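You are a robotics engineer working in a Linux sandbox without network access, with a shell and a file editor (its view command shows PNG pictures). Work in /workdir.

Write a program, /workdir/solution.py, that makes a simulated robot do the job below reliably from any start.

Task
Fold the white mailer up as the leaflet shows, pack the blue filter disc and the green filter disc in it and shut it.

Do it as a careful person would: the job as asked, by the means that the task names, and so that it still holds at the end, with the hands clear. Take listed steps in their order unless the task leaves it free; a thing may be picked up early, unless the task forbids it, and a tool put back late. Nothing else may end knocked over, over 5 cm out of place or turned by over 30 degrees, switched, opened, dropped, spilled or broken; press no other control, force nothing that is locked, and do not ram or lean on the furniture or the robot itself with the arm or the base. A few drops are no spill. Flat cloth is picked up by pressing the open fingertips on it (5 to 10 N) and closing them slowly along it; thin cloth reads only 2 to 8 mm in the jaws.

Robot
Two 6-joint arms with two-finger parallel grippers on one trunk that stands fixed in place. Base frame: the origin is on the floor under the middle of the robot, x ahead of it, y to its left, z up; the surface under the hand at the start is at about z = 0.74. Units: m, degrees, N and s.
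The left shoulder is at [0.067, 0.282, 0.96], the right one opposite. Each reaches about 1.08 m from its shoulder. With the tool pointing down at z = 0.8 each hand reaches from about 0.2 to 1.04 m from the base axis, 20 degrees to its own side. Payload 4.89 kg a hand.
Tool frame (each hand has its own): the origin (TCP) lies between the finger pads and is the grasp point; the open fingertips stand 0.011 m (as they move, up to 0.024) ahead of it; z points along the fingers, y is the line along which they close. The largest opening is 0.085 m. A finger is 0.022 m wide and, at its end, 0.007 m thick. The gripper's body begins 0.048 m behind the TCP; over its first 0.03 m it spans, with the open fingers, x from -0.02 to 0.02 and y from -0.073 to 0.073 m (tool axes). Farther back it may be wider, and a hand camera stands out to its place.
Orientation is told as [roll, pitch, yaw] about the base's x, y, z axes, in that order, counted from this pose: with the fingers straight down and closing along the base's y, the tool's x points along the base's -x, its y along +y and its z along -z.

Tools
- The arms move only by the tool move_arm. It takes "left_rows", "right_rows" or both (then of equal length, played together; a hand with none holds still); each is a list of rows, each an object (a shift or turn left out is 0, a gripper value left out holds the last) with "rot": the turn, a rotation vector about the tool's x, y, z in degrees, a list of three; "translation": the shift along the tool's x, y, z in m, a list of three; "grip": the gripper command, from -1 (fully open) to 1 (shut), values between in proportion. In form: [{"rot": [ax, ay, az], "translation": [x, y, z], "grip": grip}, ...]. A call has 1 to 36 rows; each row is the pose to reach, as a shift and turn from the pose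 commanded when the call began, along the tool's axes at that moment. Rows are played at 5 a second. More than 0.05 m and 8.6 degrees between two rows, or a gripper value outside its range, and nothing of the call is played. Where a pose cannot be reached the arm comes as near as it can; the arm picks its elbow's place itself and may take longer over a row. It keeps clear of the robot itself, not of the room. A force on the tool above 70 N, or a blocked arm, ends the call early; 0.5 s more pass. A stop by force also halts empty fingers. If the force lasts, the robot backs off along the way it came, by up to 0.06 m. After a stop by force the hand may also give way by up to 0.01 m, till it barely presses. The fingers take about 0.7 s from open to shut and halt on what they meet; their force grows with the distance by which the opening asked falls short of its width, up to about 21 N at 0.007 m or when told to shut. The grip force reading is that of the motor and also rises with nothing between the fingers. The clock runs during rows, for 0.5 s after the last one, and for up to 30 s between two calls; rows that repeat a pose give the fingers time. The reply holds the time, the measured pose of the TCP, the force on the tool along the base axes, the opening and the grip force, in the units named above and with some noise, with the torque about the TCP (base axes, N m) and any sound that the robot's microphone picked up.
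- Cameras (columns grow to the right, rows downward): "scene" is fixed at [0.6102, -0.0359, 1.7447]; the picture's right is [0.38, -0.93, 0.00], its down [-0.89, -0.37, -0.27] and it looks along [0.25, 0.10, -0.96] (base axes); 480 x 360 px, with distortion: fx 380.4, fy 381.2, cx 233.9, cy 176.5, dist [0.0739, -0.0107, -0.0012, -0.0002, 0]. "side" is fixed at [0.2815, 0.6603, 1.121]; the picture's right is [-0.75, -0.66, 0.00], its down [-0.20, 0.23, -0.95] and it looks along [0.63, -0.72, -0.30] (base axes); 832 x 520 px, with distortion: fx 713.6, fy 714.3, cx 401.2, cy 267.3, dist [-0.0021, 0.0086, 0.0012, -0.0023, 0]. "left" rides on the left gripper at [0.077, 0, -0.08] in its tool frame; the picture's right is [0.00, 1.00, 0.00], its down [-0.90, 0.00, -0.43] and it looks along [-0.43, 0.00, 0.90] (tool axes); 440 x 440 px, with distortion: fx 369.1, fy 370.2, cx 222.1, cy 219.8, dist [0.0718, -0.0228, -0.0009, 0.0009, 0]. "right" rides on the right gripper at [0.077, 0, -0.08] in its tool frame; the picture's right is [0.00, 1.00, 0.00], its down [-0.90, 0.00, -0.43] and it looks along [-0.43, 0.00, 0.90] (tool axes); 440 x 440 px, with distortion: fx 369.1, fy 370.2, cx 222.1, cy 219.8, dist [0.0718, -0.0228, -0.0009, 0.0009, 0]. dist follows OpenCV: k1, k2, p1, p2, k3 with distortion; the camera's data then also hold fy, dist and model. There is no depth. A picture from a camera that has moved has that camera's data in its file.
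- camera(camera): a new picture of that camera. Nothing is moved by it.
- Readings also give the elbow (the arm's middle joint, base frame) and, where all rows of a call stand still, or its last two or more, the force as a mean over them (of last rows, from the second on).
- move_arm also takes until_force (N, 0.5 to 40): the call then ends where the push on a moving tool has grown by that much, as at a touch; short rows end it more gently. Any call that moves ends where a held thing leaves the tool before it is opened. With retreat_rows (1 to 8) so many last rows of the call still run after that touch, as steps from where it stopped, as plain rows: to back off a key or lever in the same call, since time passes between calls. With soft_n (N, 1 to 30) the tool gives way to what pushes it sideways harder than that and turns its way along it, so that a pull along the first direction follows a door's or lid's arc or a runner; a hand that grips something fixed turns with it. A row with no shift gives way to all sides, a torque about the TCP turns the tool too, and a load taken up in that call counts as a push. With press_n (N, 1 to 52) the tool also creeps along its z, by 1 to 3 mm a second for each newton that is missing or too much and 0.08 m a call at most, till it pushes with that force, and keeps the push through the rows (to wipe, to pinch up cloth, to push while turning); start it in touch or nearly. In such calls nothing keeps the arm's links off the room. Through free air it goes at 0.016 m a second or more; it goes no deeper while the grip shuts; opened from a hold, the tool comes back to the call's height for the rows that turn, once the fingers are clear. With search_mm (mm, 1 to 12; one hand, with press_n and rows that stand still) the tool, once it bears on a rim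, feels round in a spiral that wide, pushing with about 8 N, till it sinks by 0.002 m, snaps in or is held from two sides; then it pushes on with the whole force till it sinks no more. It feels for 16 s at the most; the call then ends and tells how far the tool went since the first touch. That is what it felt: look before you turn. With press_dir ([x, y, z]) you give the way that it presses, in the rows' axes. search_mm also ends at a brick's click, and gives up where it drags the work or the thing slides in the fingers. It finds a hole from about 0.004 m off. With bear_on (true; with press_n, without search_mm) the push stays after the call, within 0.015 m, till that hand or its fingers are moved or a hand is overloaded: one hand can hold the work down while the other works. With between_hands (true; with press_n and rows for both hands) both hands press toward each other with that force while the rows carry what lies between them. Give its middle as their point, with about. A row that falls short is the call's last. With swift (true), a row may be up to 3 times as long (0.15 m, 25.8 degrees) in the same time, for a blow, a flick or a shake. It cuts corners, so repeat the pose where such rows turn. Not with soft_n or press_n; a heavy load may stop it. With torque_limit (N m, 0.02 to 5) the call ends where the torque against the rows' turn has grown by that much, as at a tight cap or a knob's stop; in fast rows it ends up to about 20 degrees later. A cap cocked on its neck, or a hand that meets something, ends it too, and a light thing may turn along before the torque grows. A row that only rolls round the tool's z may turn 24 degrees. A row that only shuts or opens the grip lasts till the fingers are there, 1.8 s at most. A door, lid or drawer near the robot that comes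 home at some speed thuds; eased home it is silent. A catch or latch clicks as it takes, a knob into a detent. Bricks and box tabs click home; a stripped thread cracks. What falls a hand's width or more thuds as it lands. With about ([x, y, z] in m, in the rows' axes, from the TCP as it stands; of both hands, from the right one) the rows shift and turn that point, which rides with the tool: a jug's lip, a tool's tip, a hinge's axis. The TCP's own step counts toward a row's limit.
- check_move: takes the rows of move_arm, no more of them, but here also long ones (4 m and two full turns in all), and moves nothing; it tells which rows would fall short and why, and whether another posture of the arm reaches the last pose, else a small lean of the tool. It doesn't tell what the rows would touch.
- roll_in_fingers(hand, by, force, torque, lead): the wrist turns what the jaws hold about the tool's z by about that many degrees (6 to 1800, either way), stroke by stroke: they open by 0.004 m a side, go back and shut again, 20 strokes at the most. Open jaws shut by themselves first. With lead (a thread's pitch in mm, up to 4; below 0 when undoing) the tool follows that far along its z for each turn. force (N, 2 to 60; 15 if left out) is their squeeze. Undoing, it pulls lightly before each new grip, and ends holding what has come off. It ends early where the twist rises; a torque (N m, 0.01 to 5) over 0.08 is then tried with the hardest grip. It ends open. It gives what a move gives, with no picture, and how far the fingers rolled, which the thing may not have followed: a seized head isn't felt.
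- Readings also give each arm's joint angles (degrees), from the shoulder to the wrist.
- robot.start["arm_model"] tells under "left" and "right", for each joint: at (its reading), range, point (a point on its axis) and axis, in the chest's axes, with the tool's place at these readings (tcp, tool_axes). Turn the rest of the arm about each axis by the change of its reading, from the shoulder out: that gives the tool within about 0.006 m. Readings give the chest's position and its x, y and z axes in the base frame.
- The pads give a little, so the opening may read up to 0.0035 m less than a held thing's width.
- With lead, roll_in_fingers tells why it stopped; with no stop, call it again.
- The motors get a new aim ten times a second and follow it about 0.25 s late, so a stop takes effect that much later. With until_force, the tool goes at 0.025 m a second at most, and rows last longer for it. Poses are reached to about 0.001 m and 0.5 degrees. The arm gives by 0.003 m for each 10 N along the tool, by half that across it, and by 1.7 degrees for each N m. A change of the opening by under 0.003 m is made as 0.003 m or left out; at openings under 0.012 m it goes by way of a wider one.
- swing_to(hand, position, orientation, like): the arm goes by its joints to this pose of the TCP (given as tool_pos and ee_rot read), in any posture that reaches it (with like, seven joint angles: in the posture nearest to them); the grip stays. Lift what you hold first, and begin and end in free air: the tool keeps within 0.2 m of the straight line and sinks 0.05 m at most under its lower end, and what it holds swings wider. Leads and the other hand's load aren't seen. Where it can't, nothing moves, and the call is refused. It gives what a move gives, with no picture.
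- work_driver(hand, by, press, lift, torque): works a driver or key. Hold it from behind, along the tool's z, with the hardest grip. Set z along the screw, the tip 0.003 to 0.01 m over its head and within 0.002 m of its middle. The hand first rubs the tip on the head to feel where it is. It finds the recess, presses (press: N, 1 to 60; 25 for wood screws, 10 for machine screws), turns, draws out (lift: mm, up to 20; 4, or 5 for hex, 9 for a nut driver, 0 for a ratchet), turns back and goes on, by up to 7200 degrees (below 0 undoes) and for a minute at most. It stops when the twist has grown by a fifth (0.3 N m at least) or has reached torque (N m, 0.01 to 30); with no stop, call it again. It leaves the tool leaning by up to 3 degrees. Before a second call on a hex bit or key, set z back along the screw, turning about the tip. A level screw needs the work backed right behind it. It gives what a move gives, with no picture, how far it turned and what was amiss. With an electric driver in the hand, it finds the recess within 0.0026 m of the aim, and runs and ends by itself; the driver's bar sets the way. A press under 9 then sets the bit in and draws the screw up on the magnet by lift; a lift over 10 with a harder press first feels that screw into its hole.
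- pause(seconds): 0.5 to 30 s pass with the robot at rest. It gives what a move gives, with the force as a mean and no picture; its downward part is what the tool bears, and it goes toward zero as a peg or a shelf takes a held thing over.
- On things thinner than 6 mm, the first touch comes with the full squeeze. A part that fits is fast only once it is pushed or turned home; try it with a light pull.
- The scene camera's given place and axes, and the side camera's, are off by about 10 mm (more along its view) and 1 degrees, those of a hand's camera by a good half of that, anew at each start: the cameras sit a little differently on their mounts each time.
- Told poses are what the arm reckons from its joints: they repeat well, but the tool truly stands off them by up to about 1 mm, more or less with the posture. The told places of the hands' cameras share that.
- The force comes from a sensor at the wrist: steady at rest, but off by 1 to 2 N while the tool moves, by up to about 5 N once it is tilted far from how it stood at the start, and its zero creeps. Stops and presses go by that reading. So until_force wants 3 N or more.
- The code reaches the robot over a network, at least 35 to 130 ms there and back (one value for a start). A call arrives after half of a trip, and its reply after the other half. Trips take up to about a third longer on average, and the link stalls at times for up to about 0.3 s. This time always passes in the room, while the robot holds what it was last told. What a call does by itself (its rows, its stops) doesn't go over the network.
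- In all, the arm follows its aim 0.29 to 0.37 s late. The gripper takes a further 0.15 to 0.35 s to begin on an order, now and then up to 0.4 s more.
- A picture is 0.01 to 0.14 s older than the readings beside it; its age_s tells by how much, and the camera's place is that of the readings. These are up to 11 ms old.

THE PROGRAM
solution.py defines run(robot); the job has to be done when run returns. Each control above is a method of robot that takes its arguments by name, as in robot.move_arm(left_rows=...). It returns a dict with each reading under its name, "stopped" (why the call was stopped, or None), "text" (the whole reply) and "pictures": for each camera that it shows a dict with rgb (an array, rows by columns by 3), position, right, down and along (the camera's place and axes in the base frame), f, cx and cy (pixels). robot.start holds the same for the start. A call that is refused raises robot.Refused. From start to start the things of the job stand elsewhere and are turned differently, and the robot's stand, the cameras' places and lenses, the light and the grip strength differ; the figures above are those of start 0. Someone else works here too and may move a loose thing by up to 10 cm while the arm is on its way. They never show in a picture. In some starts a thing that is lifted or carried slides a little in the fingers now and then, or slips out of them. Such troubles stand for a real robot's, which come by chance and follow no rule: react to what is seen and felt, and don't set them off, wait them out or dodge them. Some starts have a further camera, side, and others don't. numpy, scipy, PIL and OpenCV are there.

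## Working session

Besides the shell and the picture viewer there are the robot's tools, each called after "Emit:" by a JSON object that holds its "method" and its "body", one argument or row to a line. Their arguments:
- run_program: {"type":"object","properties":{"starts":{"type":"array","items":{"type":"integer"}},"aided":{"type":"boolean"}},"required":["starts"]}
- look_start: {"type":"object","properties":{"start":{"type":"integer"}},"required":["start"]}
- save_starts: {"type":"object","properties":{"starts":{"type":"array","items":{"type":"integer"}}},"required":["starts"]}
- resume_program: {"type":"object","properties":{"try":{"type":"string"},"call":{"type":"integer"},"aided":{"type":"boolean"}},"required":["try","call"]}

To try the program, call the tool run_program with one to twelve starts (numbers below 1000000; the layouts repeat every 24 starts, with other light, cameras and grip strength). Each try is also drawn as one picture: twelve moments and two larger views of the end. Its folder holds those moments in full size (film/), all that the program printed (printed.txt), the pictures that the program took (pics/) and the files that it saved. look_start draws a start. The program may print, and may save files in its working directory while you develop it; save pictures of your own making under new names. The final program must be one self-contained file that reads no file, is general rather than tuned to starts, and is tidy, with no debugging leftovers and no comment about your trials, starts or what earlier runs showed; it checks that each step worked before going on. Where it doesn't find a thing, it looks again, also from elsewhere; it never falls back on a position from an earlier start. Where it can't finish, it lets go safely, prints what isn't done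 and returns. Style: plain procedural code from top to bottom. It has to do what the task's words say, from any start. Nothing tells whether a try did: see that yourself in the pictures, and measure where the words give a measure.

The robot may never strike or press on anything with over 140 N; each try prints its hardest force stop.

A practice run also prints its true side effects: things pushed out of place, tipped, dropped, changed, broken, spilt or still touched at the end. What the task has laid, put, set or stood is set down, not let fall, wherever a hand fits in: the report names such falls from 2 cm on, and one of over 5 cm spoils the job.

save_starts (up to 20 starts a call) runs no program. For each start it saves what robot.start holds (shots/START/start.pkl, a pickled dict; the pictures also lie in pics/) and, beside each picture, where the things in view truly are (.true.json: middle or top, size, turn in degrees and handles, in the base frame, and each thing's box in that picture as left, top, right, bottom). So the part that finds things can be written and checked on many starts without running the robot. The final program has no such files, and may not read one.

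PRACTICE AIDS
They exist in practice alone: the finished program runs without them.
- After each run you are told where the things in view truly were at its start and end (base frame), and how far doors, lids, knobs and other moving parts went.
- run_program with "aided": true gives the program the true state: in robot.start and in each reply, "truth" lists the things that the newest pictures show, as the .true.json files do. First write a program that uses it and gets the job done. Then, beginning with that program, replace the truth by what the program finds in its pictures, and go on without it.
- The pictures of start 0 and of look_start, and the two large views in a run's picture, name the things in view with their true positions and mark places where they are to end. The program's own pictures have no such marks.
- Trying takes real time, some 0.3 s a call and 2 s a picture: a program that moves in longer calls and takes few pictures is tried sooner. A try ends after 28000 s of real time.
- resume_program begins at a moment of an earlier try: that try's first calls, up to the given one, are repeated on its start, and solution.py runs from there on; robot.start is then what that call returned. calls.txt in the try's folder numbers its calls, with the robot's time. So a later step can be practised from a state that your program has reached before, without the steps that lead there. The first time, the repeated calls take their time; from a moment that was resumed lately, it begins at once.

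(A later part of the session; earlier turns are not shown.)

Emit:
{"method": "run_program", "body": {
  "starts": [1,2,3,5,14,20],
  "aided": true
}}

```text
start 1: the program ran to its end; ended at 545 s after 281 calls; force stops 0; side effects: none; picture: runs/032_start1/film.png
truly, at the start (base frame, m): white mailer middle [0.75, 0.016, 0.741], turned -117.0 degrees; blue filter disc middle [0.914, 0.296, 0.749], turned -136.0 degrees; white mailer inside top [0.753, 0.014, 0.743], turned -117.0 degrees; green filter disc middle [0.743, -0.3, 0.749], turned -40.0 degrees; white mailer right inner wall middle [0.666, -0.147, 0.741], turned to -0.0 degrees (shut 90.0, open 0.0); white mailer right wall top middle [0.681, -0.117, 0.741], turned to -0.0 degrees (shut 90.0, open 0.0); white mailer right outer wall middle [0.697, -0.086, 0.741], turned to -0.0 degrees (shut 90.0, open 0.0); white mailer right front ear middle [0.63, -0.038, 0.741], turned to -0.0 degrees (shut 90.0, open 0.0); white mailer right back ear middle [0.776, -0.112, 0.741], turned to 0.0 degrees (shut 90.0, open 0.0); white mailer left front ear middle [0.724, 0.145, 0.741], turned to -0.0 degrees (shut 90.0, open 0.0); white mailer right lid wing middle [0.853, -0.143, 0.741], turned to 0.0 degrees (shut 90.0, open 0.0); white mailer left inner wall middle [0.834, 0.18, 0.741], turned to -0.0 degrees (shut 90.0, open 0.0); white mailer left wall top middle [0.818, 0.15, 0.741], turned to -0.0 degrees (shut 90.0, open 0.0); white mailer left outer wall middle [0.802, 0.119, 0.741], turned to -0.0 degrees (shut 90.0, open 0.0); white mailer front wall middle [0.676, 0.054, 0.741], turned to 0.0 degrees (shut 90.0, open 0.0); white mailer back wall middle [0.824, -0.022,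 0.741], turned to -0.0 degrees (shut 90.0, open 0.0)
truly, at the end (base frame, m): white mailer middle [0.621, 0.119, 0.741], turned -91.0 degrees; blue filter disc middle [0.62, 0.16, 0.752], turned -153.0 degrees; white mailer inside top [0.625, 0.119, 0.743], turned -91.0 degrees; green filter disc middle [0.638, 0.098, 0.752], turned -72.0 degrees; white mailer left wall top middle [0.622, 0.2, 0.804], turned to 93.3 degrees (shut 90.0, open 0.0); white mailer left outer wall middle [0.622, 0.203, 0.773], turned to 89.6 degrees (shut 90.0, open 0.0); white mailer left front ear middle [0.593, 0.2, 0.772], turned to 89.4 degrees (shut 90.0, open 0.0); white mailer left lid wing middle [0.623, 0.191, 0.78], turned to 91.2 degrees (shut 90.0, open 0.0); white mailer left inner wall middle [0.622, 0.196, 0.773], turned to 86.1 degrees (shut 90.0, open 0.0); white mailer left back ear middle [0.65, 0.199, 0.771], turned to 89.5 degrees (shut 90.0, open 0.0); white mailer lid middle [0.621, 0.119, 0.803], turned to 91.0 degrees (shut 90.0, open 0.0); white mailer tuck flap middle [0.572, 0.12, 0.773], turned to 88.6 degrees (shut 90.0, open 0.0); white mailer front wall middle [0.569, 0.12, 0.773], turned to 89.2 degrees (shut 90.0, open 0.0); white mailer back wall middle [0.671, 0.118, 0.773], turned to 91.2 degrees (shut 90.0, open 0.0); white mailer right wall top middle [0.619, 0.039, 0.804], turned to 93.2 degrees (shut 90.0, open 0.0); white mailer right outer wall middle [0.619, 0.036, 0.773], turned to 89.6 degrees (shut 90.0, open 0.0)
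truly, parts that move: white mailer right inner wall turns from 90 (shut) to 0 (open) degrees: -0 at the start, -0 to 110.7 on the way, 86.1 at the end; white mailer right wall top turns from 90 (shut) to 0 (open) degrees: -0 at the start, -1.1 to 95.6 on the way, 93.2 at the end; white mailer right outer wall turns from 90 (shut) to 0 (open) degrees: -0 at the start, -0.4 to 90.4 on the way, 89.6 at the end; white mailer right front ear turns from 90 (shut) to 0 (open) degrees: -0 at the start, -76.8 to 166.5 on the way, 89.4 at the end; white mailer right back ear turns from 90 (shut) to 0 (open) degrees: 0 at the start, -77.8 to 163.3 on the way, 89.5 at the end; white mailer left front ear turns from 90 (shut) to 0 (open) degrees: -0 at the start, -76.8 to 166.7 on the way, 89.4 at the end; white mailer right lid wing turns from 90 (shut) to 0 (open) degrees: 0 at the start, 0 to 166.1 on the way, 89.5 at the end; white mailer left inner wall turns from 90 (shut) to 0 (open) degrees: -0 at the start, -0 to 109.6 on the way, 86.1 at the end

start 2: the program ran to its end; ended at 579 s after 296 calls; force stops 0; side effects: none; picture: runs/032_start2/film.png
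truly, at the start (base frame, m): white mailer middle [0.856, -0.041, 0.741], turned 67.0 degrees; blue filter disc middle [0.899, 0.276, 0.749], turned -36.0 degrees; white mailer inside top [0.852, -0.039, 0.743], turned 67.0 degrees; green filter disc middle [0.812, -0.319, 0.749], turned -101.0 degrees; white mailer left inner wall middle [0.784, -0.21, 0.741], turned to -0.0 degrees (shut 90.0, open 0.0); white mailer left wall top middle [0.798, -0.179, 0.741], turned to -0.0 degrees (shut 90.0, open 0.0); white mailer left back ear middle [0.741, -0.104, 0.741], turned to 0.0 degrees (shut 90.0, open 0.0); white mailer left lid wing middle [0.667, -0.065, 0.741], turned to 0.0 degrees (shut 90.0, open 0.0); white mailer tuck flap middle [0.633, 0.053, 0.741], turned to -0.0 degrees (shut 90.0, open 0.0); white mailer left outer wall middle [0.811, -0.147, 0.741], turned to -0.0 degrees (shut 90.0, open 0.0); white mailer right lid wing middle [0.741, 0.11, 0.741], turned to 0.0 degrees (shut 90.0, open 0.0); white mailer lid middle [0.704, 0.023, 0.741], turned to -0.0 degrees (shut 90.0, open 0.0); white mailer left front ear middle [0.891, -0.167, 0.741], turned to -0.0 degrees (shut 90.0, open 0.0); white mailer right back ear middle [0.82, 0.085, 0.741], turned to 0.0 degrees (shut 90.0, open 0.0); white mailer back wall middle [0.779, -0.009, 0.741], turned to -0.0 degrees (shut 90.0, open 0.0)
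truly, at the end (base frame, m): white mailer middle [0.623, 0.118, 0.741], turned -90.0 degrees; blue filter disc middle [0.619, 0.158, 0.752], turned -48.0 degrees; white mailer inside top [0.627, 0.118, 0.743], turned -90.0 degrees; green filter disc middle [0.639, 0.097, 0.752], turned -132.0 degrees; white mailer left wall top middle [0.624, 0.198, 0.804], turned to 93.1 degrees (shut 90.0, open 0.0); white mailer left outer wall middle [0.624, 0.201, 0.773], turned to 89.6 degrees (shut 90.0, open 0.0); white mailer left front ear middle [0.594, 0.198, 0.772], turned to 89.4 degrees (shut 90.0, open 0.0); white mailer left lid wing middle [0.625, 0.189, 0.78], turned to 90.9 degrees (shut 90.0, open 0.0); white mailer left inner wall middle [0.624, 0.194, 0.773], turned to 86.3 degrees (shut 90.0, open 0.0); white mailer left back ear middle [0.652, 0.198, 0.771], turned to 89.5 degrees (shut 90.0, open 0.0); white mailer lid middle [0.623, 0.118, 0.803], turned to 90.8 degrees (shut 90.0, open 0.0); white mailer tuck flap middle [0.574, 0.118, 0.773], turned to 88.8 degrees (shut 90.0, open 0.0); white mailer front wall middle [0.571, 0.118, 0.773], turned to 89.2 degrees (shut 90.0, open 0.0); white mailer back wall middle [0.674, 0.117, 0.773], turned to 91.2 degrees (shut 90.0, open 0.0); white mailer right wall top middle [0.622, 0.038, 0.804], turned to 93.3 degrees (shut 90.0, open 0.0); white mailer right outer wall middle [0.622, 0.034, 0.773], turned to 89.6 degrees (shut 90.0, open 0.0)
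truly, parts that move: white mailer left inner wall turns from 90 (shut) to 0 (open) degrees: -0 at the start, -0 to 109.2 on the way, 86.3 at the end; white mailer left wall top turns from 90 (shut) to 0 (open) degrees: -0 at the start, -0 to 99.5 on the way, 93.1 at the end; white mailer left back ear turns from 90 (shut) to 0 (open) degrees: 0 at the start, -76.7 to 164.5 on the way, 89.5 at the end; white mailer left lid wing turns from 90 (shut) to 0 (open) degrees: 0 at the start, -10.3 to 169.3 on the way, 90.9 at the end; white mailer tuck flap turns from 90 (shut) to 0 (open) degrees: -0 at the start, -0 to 118.9 on the way, 88.8 at the end; white mailer left outer wall turns from 90 (shut) to 0 (open) degrees: -0 at the start, -0 to 90.4 on the way, 89.6 at the end; white mailer right lid wing turns from 90 (shut) to 0 (open) degrees: 0 at the start, 0 to 165.9 on the way, 89.3 at the end; white mailer lid turns from 90 (shut) to 0 (open) degrees: -0 at the start, -1.4 to 90.8 on the way, 90.8 at the end

start 3: the program ran to its end; ended at 316 s after 164 calls; force stops 0; side effects: return box left side is still touched; return box left inner is still touched; picture: runs/032_start3/film.png
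truly, at the start (base frame, m): white mailer middle [0.777, 0.08, 0.741], turned -142.0 degrees; blue filter disc middle [0.989, 0.325, 0.749], turned 162.0 degrees; white mailer inside top [0.78, 0.077, 0.743], turned -142.0 degrees; green filter disc middle [0.97, -0.323, 0.749], turned 123.0 degrees; white mailer right lid wing middle [0.803, -0.108, 0.741], turned to 0.0 degrees (shut 90.0, open 0.0); white mailer right inner wall middle [0.632, -0.033, 0.741], turned to -0.0 degrees (shut 90.0, open 0.0); white mailer right back ear middle [0.747, -0.047, 0.741], turned to 0.0 degrees (shut 90.0, open 0.0); white mailer right wall top middle [0.659, -0.012, 0.741], turned to -0.0 degrees (shut 90.0, open 0.0); white mailer right outer wall middle [0.687, 0.009, 0.741], turned to -0.0 degrees (shut 90.0, open 0.0); white mailer lid middle [0.878, -0.05, 0.741], turned to -0.0 degrees (shut 90.0, open 0.0); white mailer tuck flap middle [0.926, -0.111, 0.741], turned to -0.0 degrees (shut 90.0, open 0.0); white mailer back wall middle [0.828, 0.014, 0.741], turned to -0.0 degrees (shut 90.0, open 0.0); white mailer right front ear middle [0.646, 0.081, 0.741], turned to -0.0 degrees (shut 90.0, open 0.0)
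truly, at the end (base frame, m): white mailer middle [0.643, 0.07, 0.741], turned -90.0 degrees; blue filter disc middle [0.989, 0.325, 0.749], turned 162.0 degrees; white mailer inside top [0.647, 0.07, 0.743], turned -90.0 degrees; green filter disc middle [0.97, -0.323, 0.749], turned 123.0 degrees; white mailer left inner wall middle [0.644, 0.147, 0.775], turned to 99.7 degrees (shut 90.0, open 0.0); white mailer left outer wall middle [0.644, 0.153, 0.773], turned to 89.8 degrees (shut 90.0, open 0.0); white mailer left wall top middle [0.644, 0.15, 0.805], turned to 80.7 degrees (shut 90.0, open 0.0); white mailer left front ear middle [0.615, 0.15, 0.772], turned to 89.5 degrees (shut 90.0, open 0.0); white mailer right wall top middle [0.643, -0.01, 0.804], turned to 94.4 degrees (shut 90.0, open 0.0); white mailer left back ear middle [0.673, 0.15, 0.772], turned to 89.5 degrees (shut 90.0, open 0.0); white mailer right lid wing middle [0.695, -0.025, 0.854], turned to 0.0 degrees (shut 90.0, open 0.0); white mailer right inner wall middle [0.643, -0.006, 0.773], turned to 84.9 degrees (shut 90.0, open 0.0); white mailer right outer wall middle [0.643, -0.014, 0.773], turned to 89.6 degrees (shut 90.0, open 0.0); white mailer right back ear middle [0.672, -0.01, 0.772], turned to 89.4 degrees (shut 90.0, open 0.0); white mailer right front ear middle [0.614, -0.01, 0.772], turned to 89.4 degrees (shut 90.0, open 0.0); white mailer left lid wing middle [0.696, 0.165, 0.854], turned to 0.1 degrees (shut 90.0, open 0.0)
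truly, parts that move: white mailer right lid wing turns from 90 (shut) to 0 (open) degrees: 0 at the start, 0 to 0 on the way, 0 at the end; white mailer right inner wall turns from 90 (shut) to 0 (open) degrees: -0 at the start, -0 to 110.4 on the way, 84.9 at the end; white mailer right back ear turns from 90 (shut) to 0 (open) degrees: 0 at the start, -78.3 to 160.9 on the way, 89.4 at the end; white mailer right wall top turns from 90 (shut) to 0 (open) degrees: -0 at the start, -1 to 99.1 on the way, 94.4 at the end; white mailer right outer wall turns from 90 (shut) to 0 (open) degrees: -0 at the start, -0.5 to 90.4 on the way, 89.6 at the end; white mailer lid turns from 90 (shut) to 0 (open) degrees: -0 at the start, -0 to 10 on the way, 0.6 at the end; white mailer tuck flap turns from 90 (shut) to 0 (open) degrees: -0 at the start, -0 to 3 on the way, 1.2 at the end; white mailer back wall turns from 90 (shut) to 0 (open) degrees: -0 at the start, -1 to 162.3 on the way, 88.4 at the end
^^^^^^^^^^^^^^^^^^^
  File "solution.py", line 160, in shift
    return play({hand: [(place + by, axes, gap)]}, **options)
  File "solution.py", line 122, in play
    need(not short, "a hand could not reach its place")
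    ~~~~^^^^^^^^^^^^^^^^^^^^^^^^^^^^^^^^^^^^^^^^^^^^^^^
  File "solution.py", line 29, in need
    raise Unfinished(trouble)
<run_path>.Unfinished: a hand could not reach its place

start 5: the program ran to its end; ended at 555 s after 293 calls; force stops 0; side effects: none; picture: runs/032_start5/film.png
truly, at the start (base frame, m): white mailer middle [0.807, -0.105, 0.741], turned 27.0 degrees; blue filter disc middle [0.897, 0.229, 0.749], turned -40.0 degrees; white mailer inside top [0.806, -0.101, 0.743], turned 27.0 degrees; green filter disc middle [0.885, -0.3, 0.749], turned 129.0 degrees; white mailer left inner wall middle [0.644, -0.189, 0.741], turned to -0.0 degrees (shut 90.0, open 0.0); white mailer left wall top middle [0.674, -0.174, 0.741], turned to -0.0 degrees (shut 90.0, open 0.0); white mailer tuck flap middle [0.696, 0.11, 0.741], turned to -0.0 degrees (shut 90.0, open 0.0); white mailer left lid wing middle [0.648, -0.002, 0.741], turned to 0.0 degrees (shut 90.0, open 0.0); white mailer left outer wall middle [0.705, -0.158, 0.741], turned to -0.0 degrees (shut 90.0, open 0.0); white mailer left front ear middle [0.754, -0.224, 0.741], turned to -0.0 degrees (shut 90.0, open 0.0); white mailer lid middle [0.732, 0.041, 0.741], turned to -0.0 degrees (shut 90.0, open 0.0); white mailer left back ear middle [0.679, -0.079, 0.741], turned to 0.0 degrees (shut 90.0, open 0.0); white mailer right lid wing middle [0.817, 0.085, 0.741], turned to 0.0 degrees (shut 90.0, open 0.0); white mailer back wall middle [0.769, -0.031, 0.741], turned to -0.0 degrees (shut 90.0, open 0.0); white mailer front wall middle [0.845, -0.178, 0.741], turned to 0.0 degrees (shut 90.0, open 0.0)
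truly, at the end (base frame, m): white mailer middle [0.675, 0.117, 0.741], turned -90.0 degrees; blue filter disc middle [0.675, 0.158, 0.752], turned -53.0 degrees; white mailer inside top [0.679, 0.117, 0.743], turned -90.0 degrees; green filter disc middle [0.69, 0.097, 0.752], turned 98.0 degrees; white mailer left wall top middle [0.675, 0.197, 0.804], turned to 92.5 degrees (shut 90.0, open 0.0); white mailer left outer wall middle [0.675, 0.201, 0.773], turned to 89.6 degrees (shut 90.0, open 0.0); white mailer left front ear middle [0.646, 0.197, 0.772], turned to 89.4 degrees (shut 90.0, open 0.0); white mailer left lid wing middle [0.677, 0.19, 0.779], turned to 89.0 degrees (shut 90.0, open 0.0); white mailer left inner wall middle [0.675, 0.194, 0.774], turned to 86.8 degrees (shut 90.0, open 0.0); white mailer left back ear middle [0.704, 0.197, 0.771], turned to 89.5 degrees (shut 90.0, open 0.0); white mailer lid middle [0.675, 0.117, 0.802], turned to 91.2 degrees (shut 90.0, open 0.0); white mailer front wall middle [0.623, 0.117, 0.773], turned to 89.3 degrees (shut 90.0, open 0.0); white mailer tuck flap middle [0.626, 0.117, 0.772], turned to 88.4 degrees (shut 90.0, open 0.0); white mailer back wall middle [0.726, 0.117, 0.773], turned to 91.1 degrees (shut 90.0, open 0.0); white mailer right wall top middle [0.675, 0.037, 0.804], turned to 92.8 degrees (shut 90.0, open 0.0); white mailer right outer wall middle [0.675, 0.034, 0.773], turned to 89.6 degrees (shut 90.0, open 0.0)
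truly, parts that move: white mailer left inner wall turns from 90 (shut) to 0 (open) degrees: -0 at the start, -0 to 110.3 on the way, 86.8 at the end; white mailer left wall top turns from 90 (shut) to 0 (open) degrees: -0 at the start, -0 to 99.5 on the way, 92.5 at the end; white mailer tuck flap turns from 90 (shut) to 0 (open) degrees: -0 at the start, -0 to 123.7 on the way, 88.4 at the end; white mailer left lid wing turns from 90 (shut) to 0 (open) degrees: 0 at the start, -14.7 to 165.8 on the way, 89 at the end; white mailer left outer wall turns from 90 (shut) to 0 (open) degrees: -0 at the start, -0.8 to 90.4 on the way, 89.6 at the end; white mailer left front ear turns from 90 (shut) to 0 (open) degrees: -0 at the start, -77.5 to 167.1 on the way, 89.4 at the end; white mailer lid turns from 90 (shut) to 0 (open) degrees: -0 at the start, -1.5 to 91.2 on the way, 91.2 at the end; white mailer left back ear turns from 90 (shut) to 0 (open) degrees: 0 at the start, -77.7 to 164.4 on the way, 89.5 at the end

start 14: the program ran to its end; ended at 573 s after 302 calls; force stops 0; side effects: none; picture: runs/032_start14/film.png
truly, at the start (base frame, m): white mailer middle [0.851, -0.139, 0.741], turned 95.0 degrees; blue filter disc middle [0.676, 0.078, 0.749], turned 97.0 degrees; white mailer inside top [0.847, -0.139, 0.743], turned 95.0 degrees; green filter disc middle [0.667, -0.366, 0.749], turned -50.0 degrees; white mailer left lid wing middle [0.696, -0.247, 0.741], turned to 0.0 degrees (shut 90.0, open 0.0); white mailer tuck flap middle [0.61, -0.159, 0.741], turned to -0.0 degrees (shut 90.0, open 0.0); white mailer lid middle [0.687, -0.153, 0.741], turned to -0.0 degrees (shut 90.0, open 0.0); white mailer left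 back ear middle [0.779, -0.248, 0.741], turned to 0.0 degrees (shut 90.0, open 0.0); white mailer back wall middle [0.768, -0.146, 0.741], turned to -0.0 degrees (shut 90.0, open 0.0); white mailer right lid wing middle [0.679, -0.058, 0.741], turned to 0.0 degrees (shut 90.0, open 0.0); white mailer left wall top middle [0.864, -0.288, 0.741], turned to -0.0 degrees (shut 90.0, open 0.0); white mailer left outer wall middle [0.861, -0.253, 0.741], turned to -0.0 degrees (shut 90.0, open 0.0); white mailer left inner wall middle [0.867, -0.322, 0.741], turned to -0.0 degrees (shut 90.0, open 0.0); white mailer right back ear middle [0.761, -0.043, 0.741], turned to 0.0 degrees (shut 90.0, open 0.0)
truly, at the end (base frame, m): white mailer middle [0.621, 0.121, 0.741], turned -89.0 degrees; blue filter disc middle [0.619, 0.162, 0.752], turned 92.0 degrees; white mailer inside top [0.625, 0.121, 0.743], turned -89.0 degrees; green filter disc middle [0.634, 0.104, 0.752], turned -79.0 degrees; white mailer left wall top middle [0.621, 0.201, 0.804], turned to 92.9 degrees (shut 90.0, open 0.0); white mailer left outer wall middle [0.62, 0.204, 0.773], turned to 89.6 degrees (shut 90.0, open 0.0); white mailer left front ear middle [0.591, 0.201, 0.772], turned to 89.4 degrees (shut 90.0, open 0.0); white mailer left lid wing middle [0.622, 0.193, 0.779], turned to 89.9 degrees (shut 90.0, open 0.0); white mailer left inner wall middle [0.621, 0.197, 0.774], turned to 86.4 degrees (shut 90.0, open 0.0); white mailer left back ear middle [0.649, 0.201, 0.771], turned to 89.5 degrees (shut 90.0, open 0.0); white mailer lid middle [0.622, 0.121, 0.802], turned to 91.3 degrees (shut 90.0, open 0.0); white mailer front wall middle [0.569, 0.12, 0.773], turned to 89.2 degrees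 (shut 90.0, open 0.0); white mailer tuck flap middle [0.572, 0.12, 0.772], turned to 88.3 degrees (shut 90.0, open 0.0); white mailer back wall middle [0.672, 0.121, 0.773], turned to 91.2 degrees (shut 90.0, open 0.0); white mailer right wall top middle [0.622, 0.041, 0.804], turned to 92.8 degrees (shut 90.0, open 0.0); white mailer right outer wall middle [0.622, 0.037, 0.773], turned to 89.6 degrees (shut 90.0, open 0.0)
truly, parts that move: white mailer left lid wing turns from 90 (shut) to 0 (open) degrees: 0 at the start, -13.7 to 166.6 on the way, 89.9 at the end; white mailer tuck flap turns from 90 (shut) to 0 (open) degrees: -0 at the start, -0 to 123.2 on the way, 88.3 at the end; white mailer lid turns from 90 (shut) to 0 (open) degrees: -0 at the start, -1.2 to 91.3 on the way, 91.3 at the end; white mailer left back ear turns from 90 (shut) to 0 (open) degrees: 0 at the start, -75.9 to 162.7 on the way, 89.5 at the end; white mailer back wall turns from 90 (shut) to 0 (open) degrees: -0 at the start, -1.2 to 162 on the way, 91.2 at the end; white mailer right lid wing turns from 90 (shut) to 0 (open) degrees: 0 at the start, 0 to 168.2 on the way, 90.2 at the end; white mailer left wall top turns from 90 (shut) to 0 (open) degrees: -0 at the start, -0 to 99.5 on the way, 92.9 at the end; white mailer left outer wall turns from 90 (shut) to 0 (open) degrees: -0 at the start, -0.1 to 90.3 on the way, 89.6 at the end

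start 20: the program ran to its end; ended at 160 s after 94 calls; force stops 1, the hardest at 70 N; side effects: return box back is still touched; return box right inner is still touched; picture: runs/032_start20/film.png
truly, at the start (base frame, m): white mailer middle [0.87, -0.033, 0.741], turned 80.0 degrees; blue filter disc middle [0.878, 0.249, 0.749], turned -180.0 degrees; white mailer inside top [0.866, -0.032, 0.743], turned 80.0 degrees; green filter disc middle [0.967, -0.303, 0.749], turned -60.0 degrees; white mailer right lid wing middle [0.726, 0.09, 0.741], turned to 0.0 degrees (shut 90.0, open 0.0); white mailer left lid wing middle [0.691, -0.097, 0.741], turned to 0.0 degrees (shut 90.0, open 0.0); white mailer left inner wall middle [0.836, -0.214, 0.741], turned to -0.0 degrees (shut 90.0, open 0.0); white mailer left back ear middle [0.771, -0.119, 0.741], turned to 0.0 degrees (shut 90.0, open 0.0); white mailer left wall top middle [0.843, -0.181, 0.741], turned to -0.0 degrees (shut 90.0, open 0.0); white mailer right back ear middle [0.808, 0.082, 0.741], turned to 0.0 degrees (shut 90.0, open 0.0); white mailer left outer wall middle [0.849, -0.146, 0.741], turned to -0.0 degrees (shut 90.0, open 0.0); white mailer right inner wall middle [0.903, 0.148, 0.741], turned to -0.0 degrees (shut 90.0, open 0.0); white mailer tuck flap middle [0.632, 0.011, 0.741], turned to -0.0 degrees (shut 90.0, open 0.0); white mailer right wall top middle [0.897, 0.114, 0.741], turned to -0.0 degrees (shut 90.0, open 0.0); white mailer lid middle [0.708, -0.003, 0.741], turned to -0.0 degrees (shut 90.0, open 0.0); white mailer right outer wall middle [0.891, 0.08, 0.741], turned to -0.0 degrees (shut 90.0, open 0.0)
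truly, at the end (base frame, m): white mailer middle [0.694, 0.07, 0.741], turned -90.0 degrees; blue filter disc middle [0.871, 0.41, 0.749], turned 180.0 degrees; white mailer inside top [0.698, 0.07, 0.743], turned -90.0 degrees; green filter disc middle [0.967, -0.303, 0.749], turned -60.0 degrees; white mailer right inner wall middle [0.696, -0.114, 0.741], turned to 0.9 degrees (shut 90.0, open 0.0); white mailer right wall top middle [0.695, -0.08, 0.742], turned to -1.0 degrees (shut 90.0, open 0.0); white mailer back wall middle [0.716, 0.07, 0.752], turned to 161.0 degrees (shut 90.0, open 0.0); white mailer left back ear middle [0.724, 0.156, 0.772], turned to -75.5 degrees (shut 90.0, open 0.0); white mailer right outer wall middle [0.695, -0.045, 0.742], turned to 0.1 degrees (shut 90.0, open 0.0); white mailer lid middle [0.639, 0.07, 0.777], turned to 1.6 degrees (shut 90.0, open 0.0); white mailer left outer wall middle [0.694, 0.185, 0.742], turned to 0.5 degrees (shut 90.0, open 0.0); white mailer right back ear middle [0.725, -0.015, 0.772], turned to -76.6 degrees (shut 90.0, open 0.0); white mailer left lid wing middle [0.638, 0.165, 0.777], turned to 0.0 degrees (shut 90.0, open 0.0); white mailer right lid wing middle [0.639, -0.025, 0.777], turned to 0.2 degrees (shut 90.0, open 0.0); white mailer front wall middle [0.619, 0.07, 0.761], turned to 39.3 degrees (shut 90.0, open 0.0); white mailer right front ear middle [0.62, -0.033, 0.76], turned to -0.8 degrees (shut 90.0, open 0.0)
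truly, parts that move: white mailer right lid wing turns from 90 (shut) to 0 (open) degrees: 0 at the start, 0 to 0.2 on the way, 0.2 at the end; white mailer left lid wing turns from 90 (shut) to 0 (open) degrees: 0 at the start, 0 to 0 on the way, 0 at the end; white mailer left inner wall turns from 90 (shut) to 0 (open) degrees: -0 at the start, -0 to -0 on the way, -0 at the end; white mailer left back ear turns from 90 (shut) to 0 (open) degrees: 0 at the start, -75.7 to 0.5 on the way, -75.5 at the end; white mailer left wall top turns from 90 (shut) to 0 (open) degrees: -0 at the start, -0 to 0.1 on the way, 0.1 at the end; white mailer right back ear turns from 90 (shut) to 0 (open) degrees: 0 at the start, -76.7 to 0.1 on the way, -76.6 at the end; white mailer left outer wall turns from 90 (shut) to 0 (open) degrees: -0 at the start, -6.3 to 0.5 on the way, 0.5 at the end; white mailer right inner wall turns from 90 (shut) to 0 (open) degrees: -0 at the start, -0 to 1.1 on the way, 0.9 at the end
until_force" in options, "a hand was stopped: " + stopped)
    ~~~~^^^^^^^^^^^^^^^^^^^^^^^^^^^^^^^^^^^^^^^^^^^^^^^^^^^^^^^^^^^^
  File "solution.py", line 29, in need
    raise Unfinished(trouble)
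<run_path>.Unfinished: a hand was stopped: stopped in row 1 (left hand): the force on the tool passed its limit at 70 N (the readings are from after the stop); the commanded pose is now the measured one
```

```bash
cd /workdir; ls; ls src dev runs | head -150; wc -l src/*.py
```

```text
__pycache__
dev
m1.py
m2.py
pics
runs
shots
solution.py
src
start0
dev:
c1.py
c2.py
c3.py
e1.py
e2.py
e3.py
e4.py
e5.py
e6.py
e7.py
e8.py
kin.py
lib0.py
lib1.py
mont.py
ov.py
r2.py
r3.py
r4.py
r5.py
r6.py
rect.py
sim.py
st0.py
st1.py
st2.py
st3.py
st4.py
t1.py
t2.py
t3.py
t4.py
t5.py
t6.py
t7.py
t8.py
t9.py
v.sh
v1.py
v2.py

runs:
003_start0
004_start4
005_start4
006_start4
007_start4
008_start4
009_start4
010_start4
011_start4
012_start4
013_start4
014_start22
015_start0
015_start22
015_start4
016_start22
016_start4
017_start22
017_start4
018_start4
019_start4
020_start22
020_start4
021_start22
021_start4
022_start4
023_start4
024_start4
025_start4
026_start4
027_start22
027_start4
028_start4
029_start4
030_start14
030_start20
030_start21
031_start0
031_start12
031_start14
031_start20
032_start1
032_start14
032_start2
032_start20
032_start3
032_start5

src:
build.sh
p0.py
p1.py
p2.py
p3.py
p4.py
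p5.py
p9.py
shim.py
   48 src/p0.py
  147 src/p1.py
  178 src/p2.py
  283 src/p3.py
  211 src/p4.py
  131 src/p5.py
   26 src/p9.py
   80 src/shim.py
 1104 total
```

```bash
cd /workdir; cat src/p0.py src/p1.py src/p2.py
```

```text
"""Fold the mailer, pack the two filter discs in it and shut it.

The blank is slid square to the table's edge, so that a finger can get under its panels. Card
springs back, so each crease is bent far past its final angle.

Lengths are in mm and angles in degrees. The mailer's frame has its origin on the table under
the middle of its base, x to the right and y toward the lid. Moves on the mailer are written
for the left hand and are mirrored when the right hand makes them.
"""
import cv2
import numpy as np
from scipy.optimize import least_squares
from scipy.spatial.transform import Rotation

LEFT, RIGHT = -1, 1
NAME = {LEFT: "left", RIGHT: "right"}
X, Y, Z = np.eye(3)
TABLE = 740.0
OPEN = 85.0
state = {}


class Unfinished(Exception):
    """The job cannot go on; the message tells why."""


def need(condition, trouble):
    if not condition:
        raise Unfinished(trouble)


def turn(axis, angle):
    return Rotation.from_rotvec(np.asarray(axis) * angle, degrees=True).as_matrix()


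def heading(angle):
    return np.array([np.cos(np.radians(angle)), np.sin(np.radians(angle))])


def wrap(angle):
    return (angle + 180) % 360 - 180


def to_base(points, frame):
    """Base coordinates of points given in a frame (x, y, yaw) that lies on the table."""
    return np.asarray(points, float) @ turn(Z, frame[2]).T + [frame[0], frame[1], TABLE]


# ---------------------------------------------------------------- moving

DOWN = np.diag([-1.0, 1.0, -1.0])
SHOULDER = {LEFT: np.array([60, 420, 960]), RIGHT: np.array([60, -420, 960])}
ARM_REACH = 915


def reading(hand, name):
    return state["reply"][NAME[hand] + "_" + name]


def measured(hand):
    axes = Rotation.from_euler("xyz", reading(hand, "ee_rot"), degrees=True).as_matrix() @ DOWN
    return 1000 * np.array(reading(hand, "tool_pos"), float), axes


def force(hand):
    return np.array(reading(hand, "wrist_force"), float)


def width(hand):
    return 1000 * reading(hand, "gripper_width")


def between(start, axes):
    return Rotation.from_matrix(start.T @ axes).as_rotvec(degrees=True)


def subdivide(paths, step):
    """Cut the hands' paths into equally many rows, none longer than step or than a row may turn."""
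    rows = {hand: [] for hand in paths}
    for i in range(max(map(len, paths.values()))):
        legs = {}
        for hand, path in paths.items():
            start = rows[hand][-1] if rows[hand] else state["aim"][hand]
            place, axes, gap = path[min(i, len(path) - 1)]
            legs[hand] = (start, place - start[0], between(start[1], axes), gap)
        size = max(max(np.linalg.norm(leg[1]) / step, np.linalg.norm(leg[2]) / 8.4) for leg in legs.values())
        count = max(1, int(np.ceil(size - 0.01)))
        for hand, (start, shift, spin, gap) in legs.items():
            rows[hand] += [(start[0] + shift * k / count, start[1] @ turn(spin, k / count), gap)
                           for k in range(1, count + 1)]
    return rows


def play(paths, step=40, carrying=False, **options):
    """Move hands through poses (place, axes, gap or None); tells whether a touch ended the move."""
    rows = subdivide(paths, step)
    call = {}
    for hand in rows:
        start, start_axes = state["aim"][hand]
        call[NAME[hand] + "_rows"] = [
            {"translation": (start_axes.T @ (place - start) / 1000).tolist(), "rot": between(start_axes, axes).tolist(),
             **({} if gap is None else {"grip": float(1 - 2 * min(gap, OPEN) / OPEN)})}
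            for place, axes, gap in rows[hand][:36]]
    reply = state["reply"] = state["robot"].move_arm(**call, **options)
    state["clicked"] |= "click" in str(reply.get("heard"))
    stopped, short = reply["stopped"], False
    for hand in rows:
        wanted, reached = rows[hand][:36][-1][:2], measured(hand)
        miss = np.linalg.norm(wanted[0] - reached[0])
        plain = not stopped and "press_n" not in options
        loaded = plain and miss > 1.5 and np.linalg.norm(force(hand)) > 8
        short |= plain and not loaded and (miss > 20 or np.linalg.norm(between(wanted[1], reached[1])) > 6)
        state["aim"][hand] = wanted if loaded else reached
    if stopped and "left the tool" in stopped:
        if carrying:
            return True
        done = max(0, int(stopped.split("row ")[1].split()[0]) - 2)
    elif stopped:
        need("until_force" in options, "a hand was stopped: " + stopped)
        return True
    else:
        need(not short, "a hand could not reach its place")
        done = 36
    rest = {hand: rows[hand][done:] for hand in rows}
    return all(rest.values()) and play(rest, 48, carrying, **options)


def lean(camera, angle=0, toward=0):
    """Tool axes: fingers down, the camera toward one heading, the hand leaning toward another."""
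    return turn(np.cross(Z, [*heading(toward), 0]), angle) @ turn(Z, camera + 180) @ DOWN


def at(x, y, z, axes, gap=0, offset=(0, 0, 0)):
    """The pose that puts the middle of the fingertips, offset along the tool's axes, at a point."""
    ahead = np.sqrt(57.5 ** 2 - (gap / 2 - 5.7) ** 2) - 33
    return np.array([x, y, z]) - axes @ (offset + ahead * Z), axes, gap


def in_frame(frame, pose):
    return to_base(pose[0], frame), turn(Z, frame[2]) @ pose[1], pose[2]


def on_table(pose):
    return in_frame((0, 0, 0), pose)


def on_mailer(hand, pose):
    """A pose written for the left hand in the mailer's frame, as this hand takes it."""
    mirror = np.diag([-hand, 1, 1])
    return in_frame(state["frame"], (mirror @ pose[0], mirror @ pose[1] @ np.diag([1, -hand, 1]), pose[2]))


def work(hand, *poses, **options):
    return play({hand: [on_mailer(hand, pose) for pose in poses]}, **options)


def shift(hand, by, gap=None, **options):
    """Move a hand from where it is by a vector of the base frame."""
    place, axes = state["aim"][hand]
    return play({hand: [(place + by, axes, gap)]}, **options)


def grip(hand, gap, rows=2):
    play({hand: [(*state["aim"][hand], gap)] * rows})


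def bear_down(hand, newtons):
    """Press straight down and keep pressing while the other hand works."""
    place, axes = state["aim"][hand]
    play({hand: [(place, axes, None)] * 7}, press_n=newtons, bear_on=True, press_dir=(axes.T @ -Z).tolist())
    need(force(hand)[2] > newtons / 2, "the mailer could not be held down")


def stretch(hand, pose):
    """The line from the shoulder to the wrist."""
    return pose[0] - 242 * pose[1][:, 2] - SHOULDER[hand]


def spare_reach(hand, pose):
    return ARM_REACH - np.linalg.norm(stretch(hand, pose))


def within_reach(hand, pose):
    """A pose in free air, drawn in level toward the shoulder as far as the arm's length demands."""
    line = stretch(hand, pose)
    part = min(1, np.sqrt((ARM_REACH - 25) ** 2 - line[2] ** 2) / np.linalg.norm(line[:2]))
    return pose[0] - (1 - part) * line * [1, 1, 0], pose[1], pose[2]


def raised(hand, height):
    """The hand's pose, taken up to at least this height over the table."""
    place, axes = state["aim"][hand]
    return within_reach(hand, (place + max(0, TABLE + height - place[2]) * Z, axes, None))


# ---------------------------------------------------------------- seeing

def prism(corners, height, spacing=4):
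    """An upright body over a counter-clockwise outline, with points and normals along it."""
    corners = np.array(corners, float)
    points, normals = [], []
    for a, b in zip(corners, np.roll(corners, -1, 0)):
        length = np.linalg.norm(b - a)
        for part in np.linspace(0, 1, int(length / spacing) + 1)[1:-1] if spacing else [0.5]:
            points.append([*(a + part * (b - a)), 0])
            normals.append([(b - a)[1] / length, (a - b)[0] / length, 0])
    return {"corners": corners, "height": height, "points": np.array(points), "normals": np.array(normals)}


def mirrored(right_half):
    return right_half + [(-x, y) for x, y in right_half[::-1]]


def only(shape, keep):
    return {**shape, "points": shape["points"][keep], "normals": shape["normals"][keep]}


SIDE_PANEL = [(126, -52.5), (146.3, -52.5), (153, -48.3), (211.5, -45.2), (211.5, -9.5), (216, -9.5),
              (216, 9.5), (211.5, 9.5), (211.5, 45.2), (153, 48.3), (146.3, 52.5), (126, 52.5)]
BLANK = prism(mirrored([(9, -104), (11, -113), (80, -113), (80, -111), (104, -110.5), (126, -95.5)] + SIDE_PANEL
                       + [(126, 95.5), (104, 110.5), (80, 111), (80, 117), (100, 126), (112, 140), (125.5, 158),
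                          (125.5, 187), (72, 207), (67, 214), (67, 250), (62, 263), (48, 270)]), 3)
STRIP = prism(mirrored([(95, -52.5)] + SIDE_PANEL[1:-1] + [(95, 52.5)]), 3)
STRIP = only(STRIP, abs(STRIP["points"][:, 0]) > 95)
BOX = prism(mirrored([(84.7, -50), (84.7, 53)]), 63)
BOX = only(BOX, BOX["normals"][:, 1] < 0.5)
DISC = prism([27.5 * heading(a) for a in range(0, 360, 10)], 18, spacing=0)


CELL = 4
GRID = np.stack(np.meshgrid(np.arange(400, 1300, CELL), np.arange(-700, 700, CELL), [0.0], indexing="ij"), -1)[:, :, 0]
CARD_OVER_WOOD = np.array([1.17, 1.40, 1.92])


def snap(camera):
    """A new picture, scaled by the table's wood so that white card reads about 1 in each colour."""
    picture = {**state["robot"].camera(camera=camera)["pictures"][camera], "camera": camera}
    rgb = cv2.GaussianBlur(picture["rgb"].astype(np.float32), (0, 0), 0.8) + 4
    table = sample(rgb, project(picture, GRID[70:150, 60:290] + TABLE * Z)).reshape(-1, 3)
    wood = table[table[:, 2] < 0.72 * table[:, 0]]
    if len(wood) > 200:
        state["white"][camera] = np.median(wood, 0) * CARD_OVER_WOOD
    return {**picture, "rgb": np.float32(rgb / state["white"][camera])}


def eye(picture, error=None):
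    """The camera's place and axes, corrected by its mounting error (a shift and a turn)."""
    if error is None:
        error = state["mount"][picture["camera"]]
    axes = np.array([picture["right"], picture["down"], picture["along"]], float)
    return 1000 * np.array(picture["position"]) + error[:3] @ axes, turn(error[3:], 1).T @ axes


def project(picture, points, error=None):
    place, axes = eye(picture, error)
    ray = (points - place) @ axes.T
    x, y = (np.clip(ray[..., i] / np.maximum(ray[..., 2], 1), -1.2, 1.2) for i in (0, 1))
    k1, k2, p1, p2, k3 = picture.get("dist", np.zeros(5))
    r2 = x * x + y * y
    radial = 1 + r2 * (k1 + r2 * (k2 + r2 * k3))
    column = picture["f"] * (x * radial + 2 * p1 * x * y + p2 * (r2 + 2 * x * x)) + picture["cx"]
    row = picture.get("fy", picture["f"]) * (y * radial + p1 * (r2 + 2 * y * y) + 2 * p2 * x * y) + picture["cy"]
    return np.stack([column, row], -1)


def sample(image, pixels):
    """The image at a 2D array of pixel places; NaN outside it."""
    return cv2.remap(image, pixels.astype(np.float32), None, cv2.INTER_LINEAR, borderValue=(np.nan,) * 3)


def colours(picture, points):
    """Masks of what the picture shows at a 2D array of points in the base frame."""
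    r, g, b = np.moveaxis(np.log(sample(picture["rgb"], project(picture, points))), -1, 0)
    return {"card": (b - r > -0.22) & (b - r < 0.2) & (g > -0.8),
            "wood": b - r < -0.26,
            "blue": (b - r > 0.25) & (b - g > 0.14) & (g < -0.45),
            "green": (g - r > 0.1) & (g - b > 0.08) & (g < -0.3)}


def search(picture, shape, near, turns):
    """Match the shape's silhouette over the whole table; gives the best frame and its score."""
    seen = colours(picture, GRID + TABLE * Z)
    view = seen["card"].astype(np.float32) - seen["wood"]
    place = eye(picture)[0]
    best = (-1, near)
    for yaw in near[2] + turns:
        foot = to_base(np.c_[shape["corners"], 0 * shape["corners"][:, 0]], (*near[:2], yaw))
        top = place + (foot + shape["height"] * Z - place) * (place[2] - TABLE) / (place[2] - TABLE - shape["height"])
        inside = np.zeros((161, 161), np.uint8)
        for part in np.linspace(0, 1, 9):
            outline = ((foot + part * (top - foot))[:, :2] - near[:2]) / CELL + 80
            cv2.fillPoly(inside, [np.int32(np.round(outline[:, ::-1] * 8))], 1, shift=3)
        band = cv2.dilate(inside, np.ones((9, 9), np.uint8)) - inside
        score = cv2.filter2D(view, -1, np.float32(inside / inside.sum() - band / band.sum()) / 2,
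                             borderType=cv2.BORDER_CONSTANT)
        cell = np.unravel_index(score.argmax(), score.shape)
        if score[cell] > best[0]:
            best = (score[cell], np.array([*GRID[cell][:2], yaw]))
    return best[1], best[0]


def find_outline(picture, shape, frame, reach):
    """Look across the shape's silhouette, up to reach away, for the step from it to the wood."""
    place = eye(picture)[0]
    points, normals = shape["points"].copy(), shape["normals"] @ turn(Z, frame[2]).T
    points[:, 2] = shape["height"] * (((place - to_base(points, frame)) * normals).sum(1) < 0)
    spots = to_base(points, frame)
    pixels = project(picture, spots)
    across = (project(picture, spots + np.cross(Z, normals)) - pixels) @ [[0, -1], [1, 0]]
    across /= np.linalg.norm(across, axis=1)[:, None] + 1e-9
    across *= np.sign(((project(picture, spots + normals) - pixels) * across).sum(1))[:, None]
    span = max(2, round(reach * picture["f"] / np.linalg.norm(spots - place, axis=1).mean()))
    offsets = np.arange(-span - 3, span + 3.5, 0.5)
    lines = sample(picture["rgb"], pixels[:, None] + offsets[:, None] * across[:, None])
    inner, outer = lines[:, :-12] + lines[:, 2:-10], lines[:, 12:] + lines[:, 10:-2]
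    step = np.log(inner[..., 2] / inner[..., 0] * outer[..., 0] / outer[..., 2])
    valid = (step > 0.22) & (inner[..., 2] > (0.5 if shape is DISC else 1) * outer[..., 2])
    tint = np.log(lines[..., 2] / lines[..., 0])
    slope = np.nan_to_num(tint[:, 4:-8] - tint[:, 8:-4])
    rows, best = np.arange(len(points)), (slope * valid).argmax(1)
    found = valid[rows, best] & (best > 0) & (best < slope.shape[1] - 1)
    before, peak, after = (slope[rows, np.clip(best + k, 0, slope.shape[1] - 1)] for k in (-1, 0, 1))
    shift = offsets[best + 6] + 0.25 * np.clip((after - before) / np.maximum(2 * peak - before - after, 1e-6), -1, 1)
    return points[found], (pixels + shift[:, None] * across)[found], across[found]


def fit(pictures, shape, frame, reaches=(14, 7, 4), calibrate=False):
    """Fit the shape's frame to its outline, and on request the cameras' mounting errors too.

    Gives the frame, the number of outline points that agree with it, and how many mm it could
    be off for each pixel of error.
    """
    cameras = sorted({p["camera"] for p in pictures}) if calibrate else []
    for reach in reaches:
        outlines = [find_outline(p, shape, frame, reach) for p in pictures]
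        first = np.array(frame, float)

        def misses(values):
            errors = dict(zip(cameras, values[3:].reshape(-1, 6)))
            parts = [((project(p, to_base(points, values[:3]), errors.get(p["camera"])) - pixels) * across).sum(1)
                     for p, (points, pixels, across) in zip(pictures, outlines)]
            return np.concatenate(parts + [e / [8, 8, 8, 0.8, 0.8, 0.8] for e in errors.values()]
                                  + [(values[:3] - first) / [100, 100, 30]])

        result = least_squares(misses, np.concatenate([first] + [state["mount"][c] for c in cameras]),
                               loss="cauchy", f_scale=reach / 5, x_scale="jac", max_nfev=25)
        frame = result.x[:3]
        state["mount"].update(zip(cameras, result.x[3:].reshape(-1, 6)))
    count = sum(len(points) for points, _, _ in outlines)
    agree = abs(result.fun[:count]) < 1.2
    slopes = result.jac[:count][agree][:, :3] / [1, 1, 1.75]
    free = 2 if shape is DISC else 3
    doubt = np.linalg.eigvalsh(slopes[:, :free].T @ slopes[:, :free] + 1e-6 * np.eye(free))[0] ** -0.5
    return frame, int(agree.sum()), doubt


def spot_disc(picture, colour):
    """Where the picture shows the disc of this colour lying on the table, or None."""
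    mask = np.float32(colours(picture, GRID + (TABLE + 14) * Z)[colour])
    radius = np.hypot(*np.mgrid[-12:13, -12:13]) * CELL
    inside, ring = radius < 29, (radius > 40) & (radius < 50)
    score = cv2.filter2D(mask, -1, np.float32(inside / inside.sum() - 2 * ring / ring.sum()))
    for _ in range(4):
        cell = np.unravel_index(score.argmax(), score.shape)
        if score[cell] < 0.15:
            break
        frame, count, doubt = fit([picture], DISC, GRID[cell], (10, 5, 3))
        if count >= 16 and doubt < 2:
            return frame[:2]
        score[np.linalg.norm(GRID - GRID[cell], axis=-1) < 50] = 0
    return None
```

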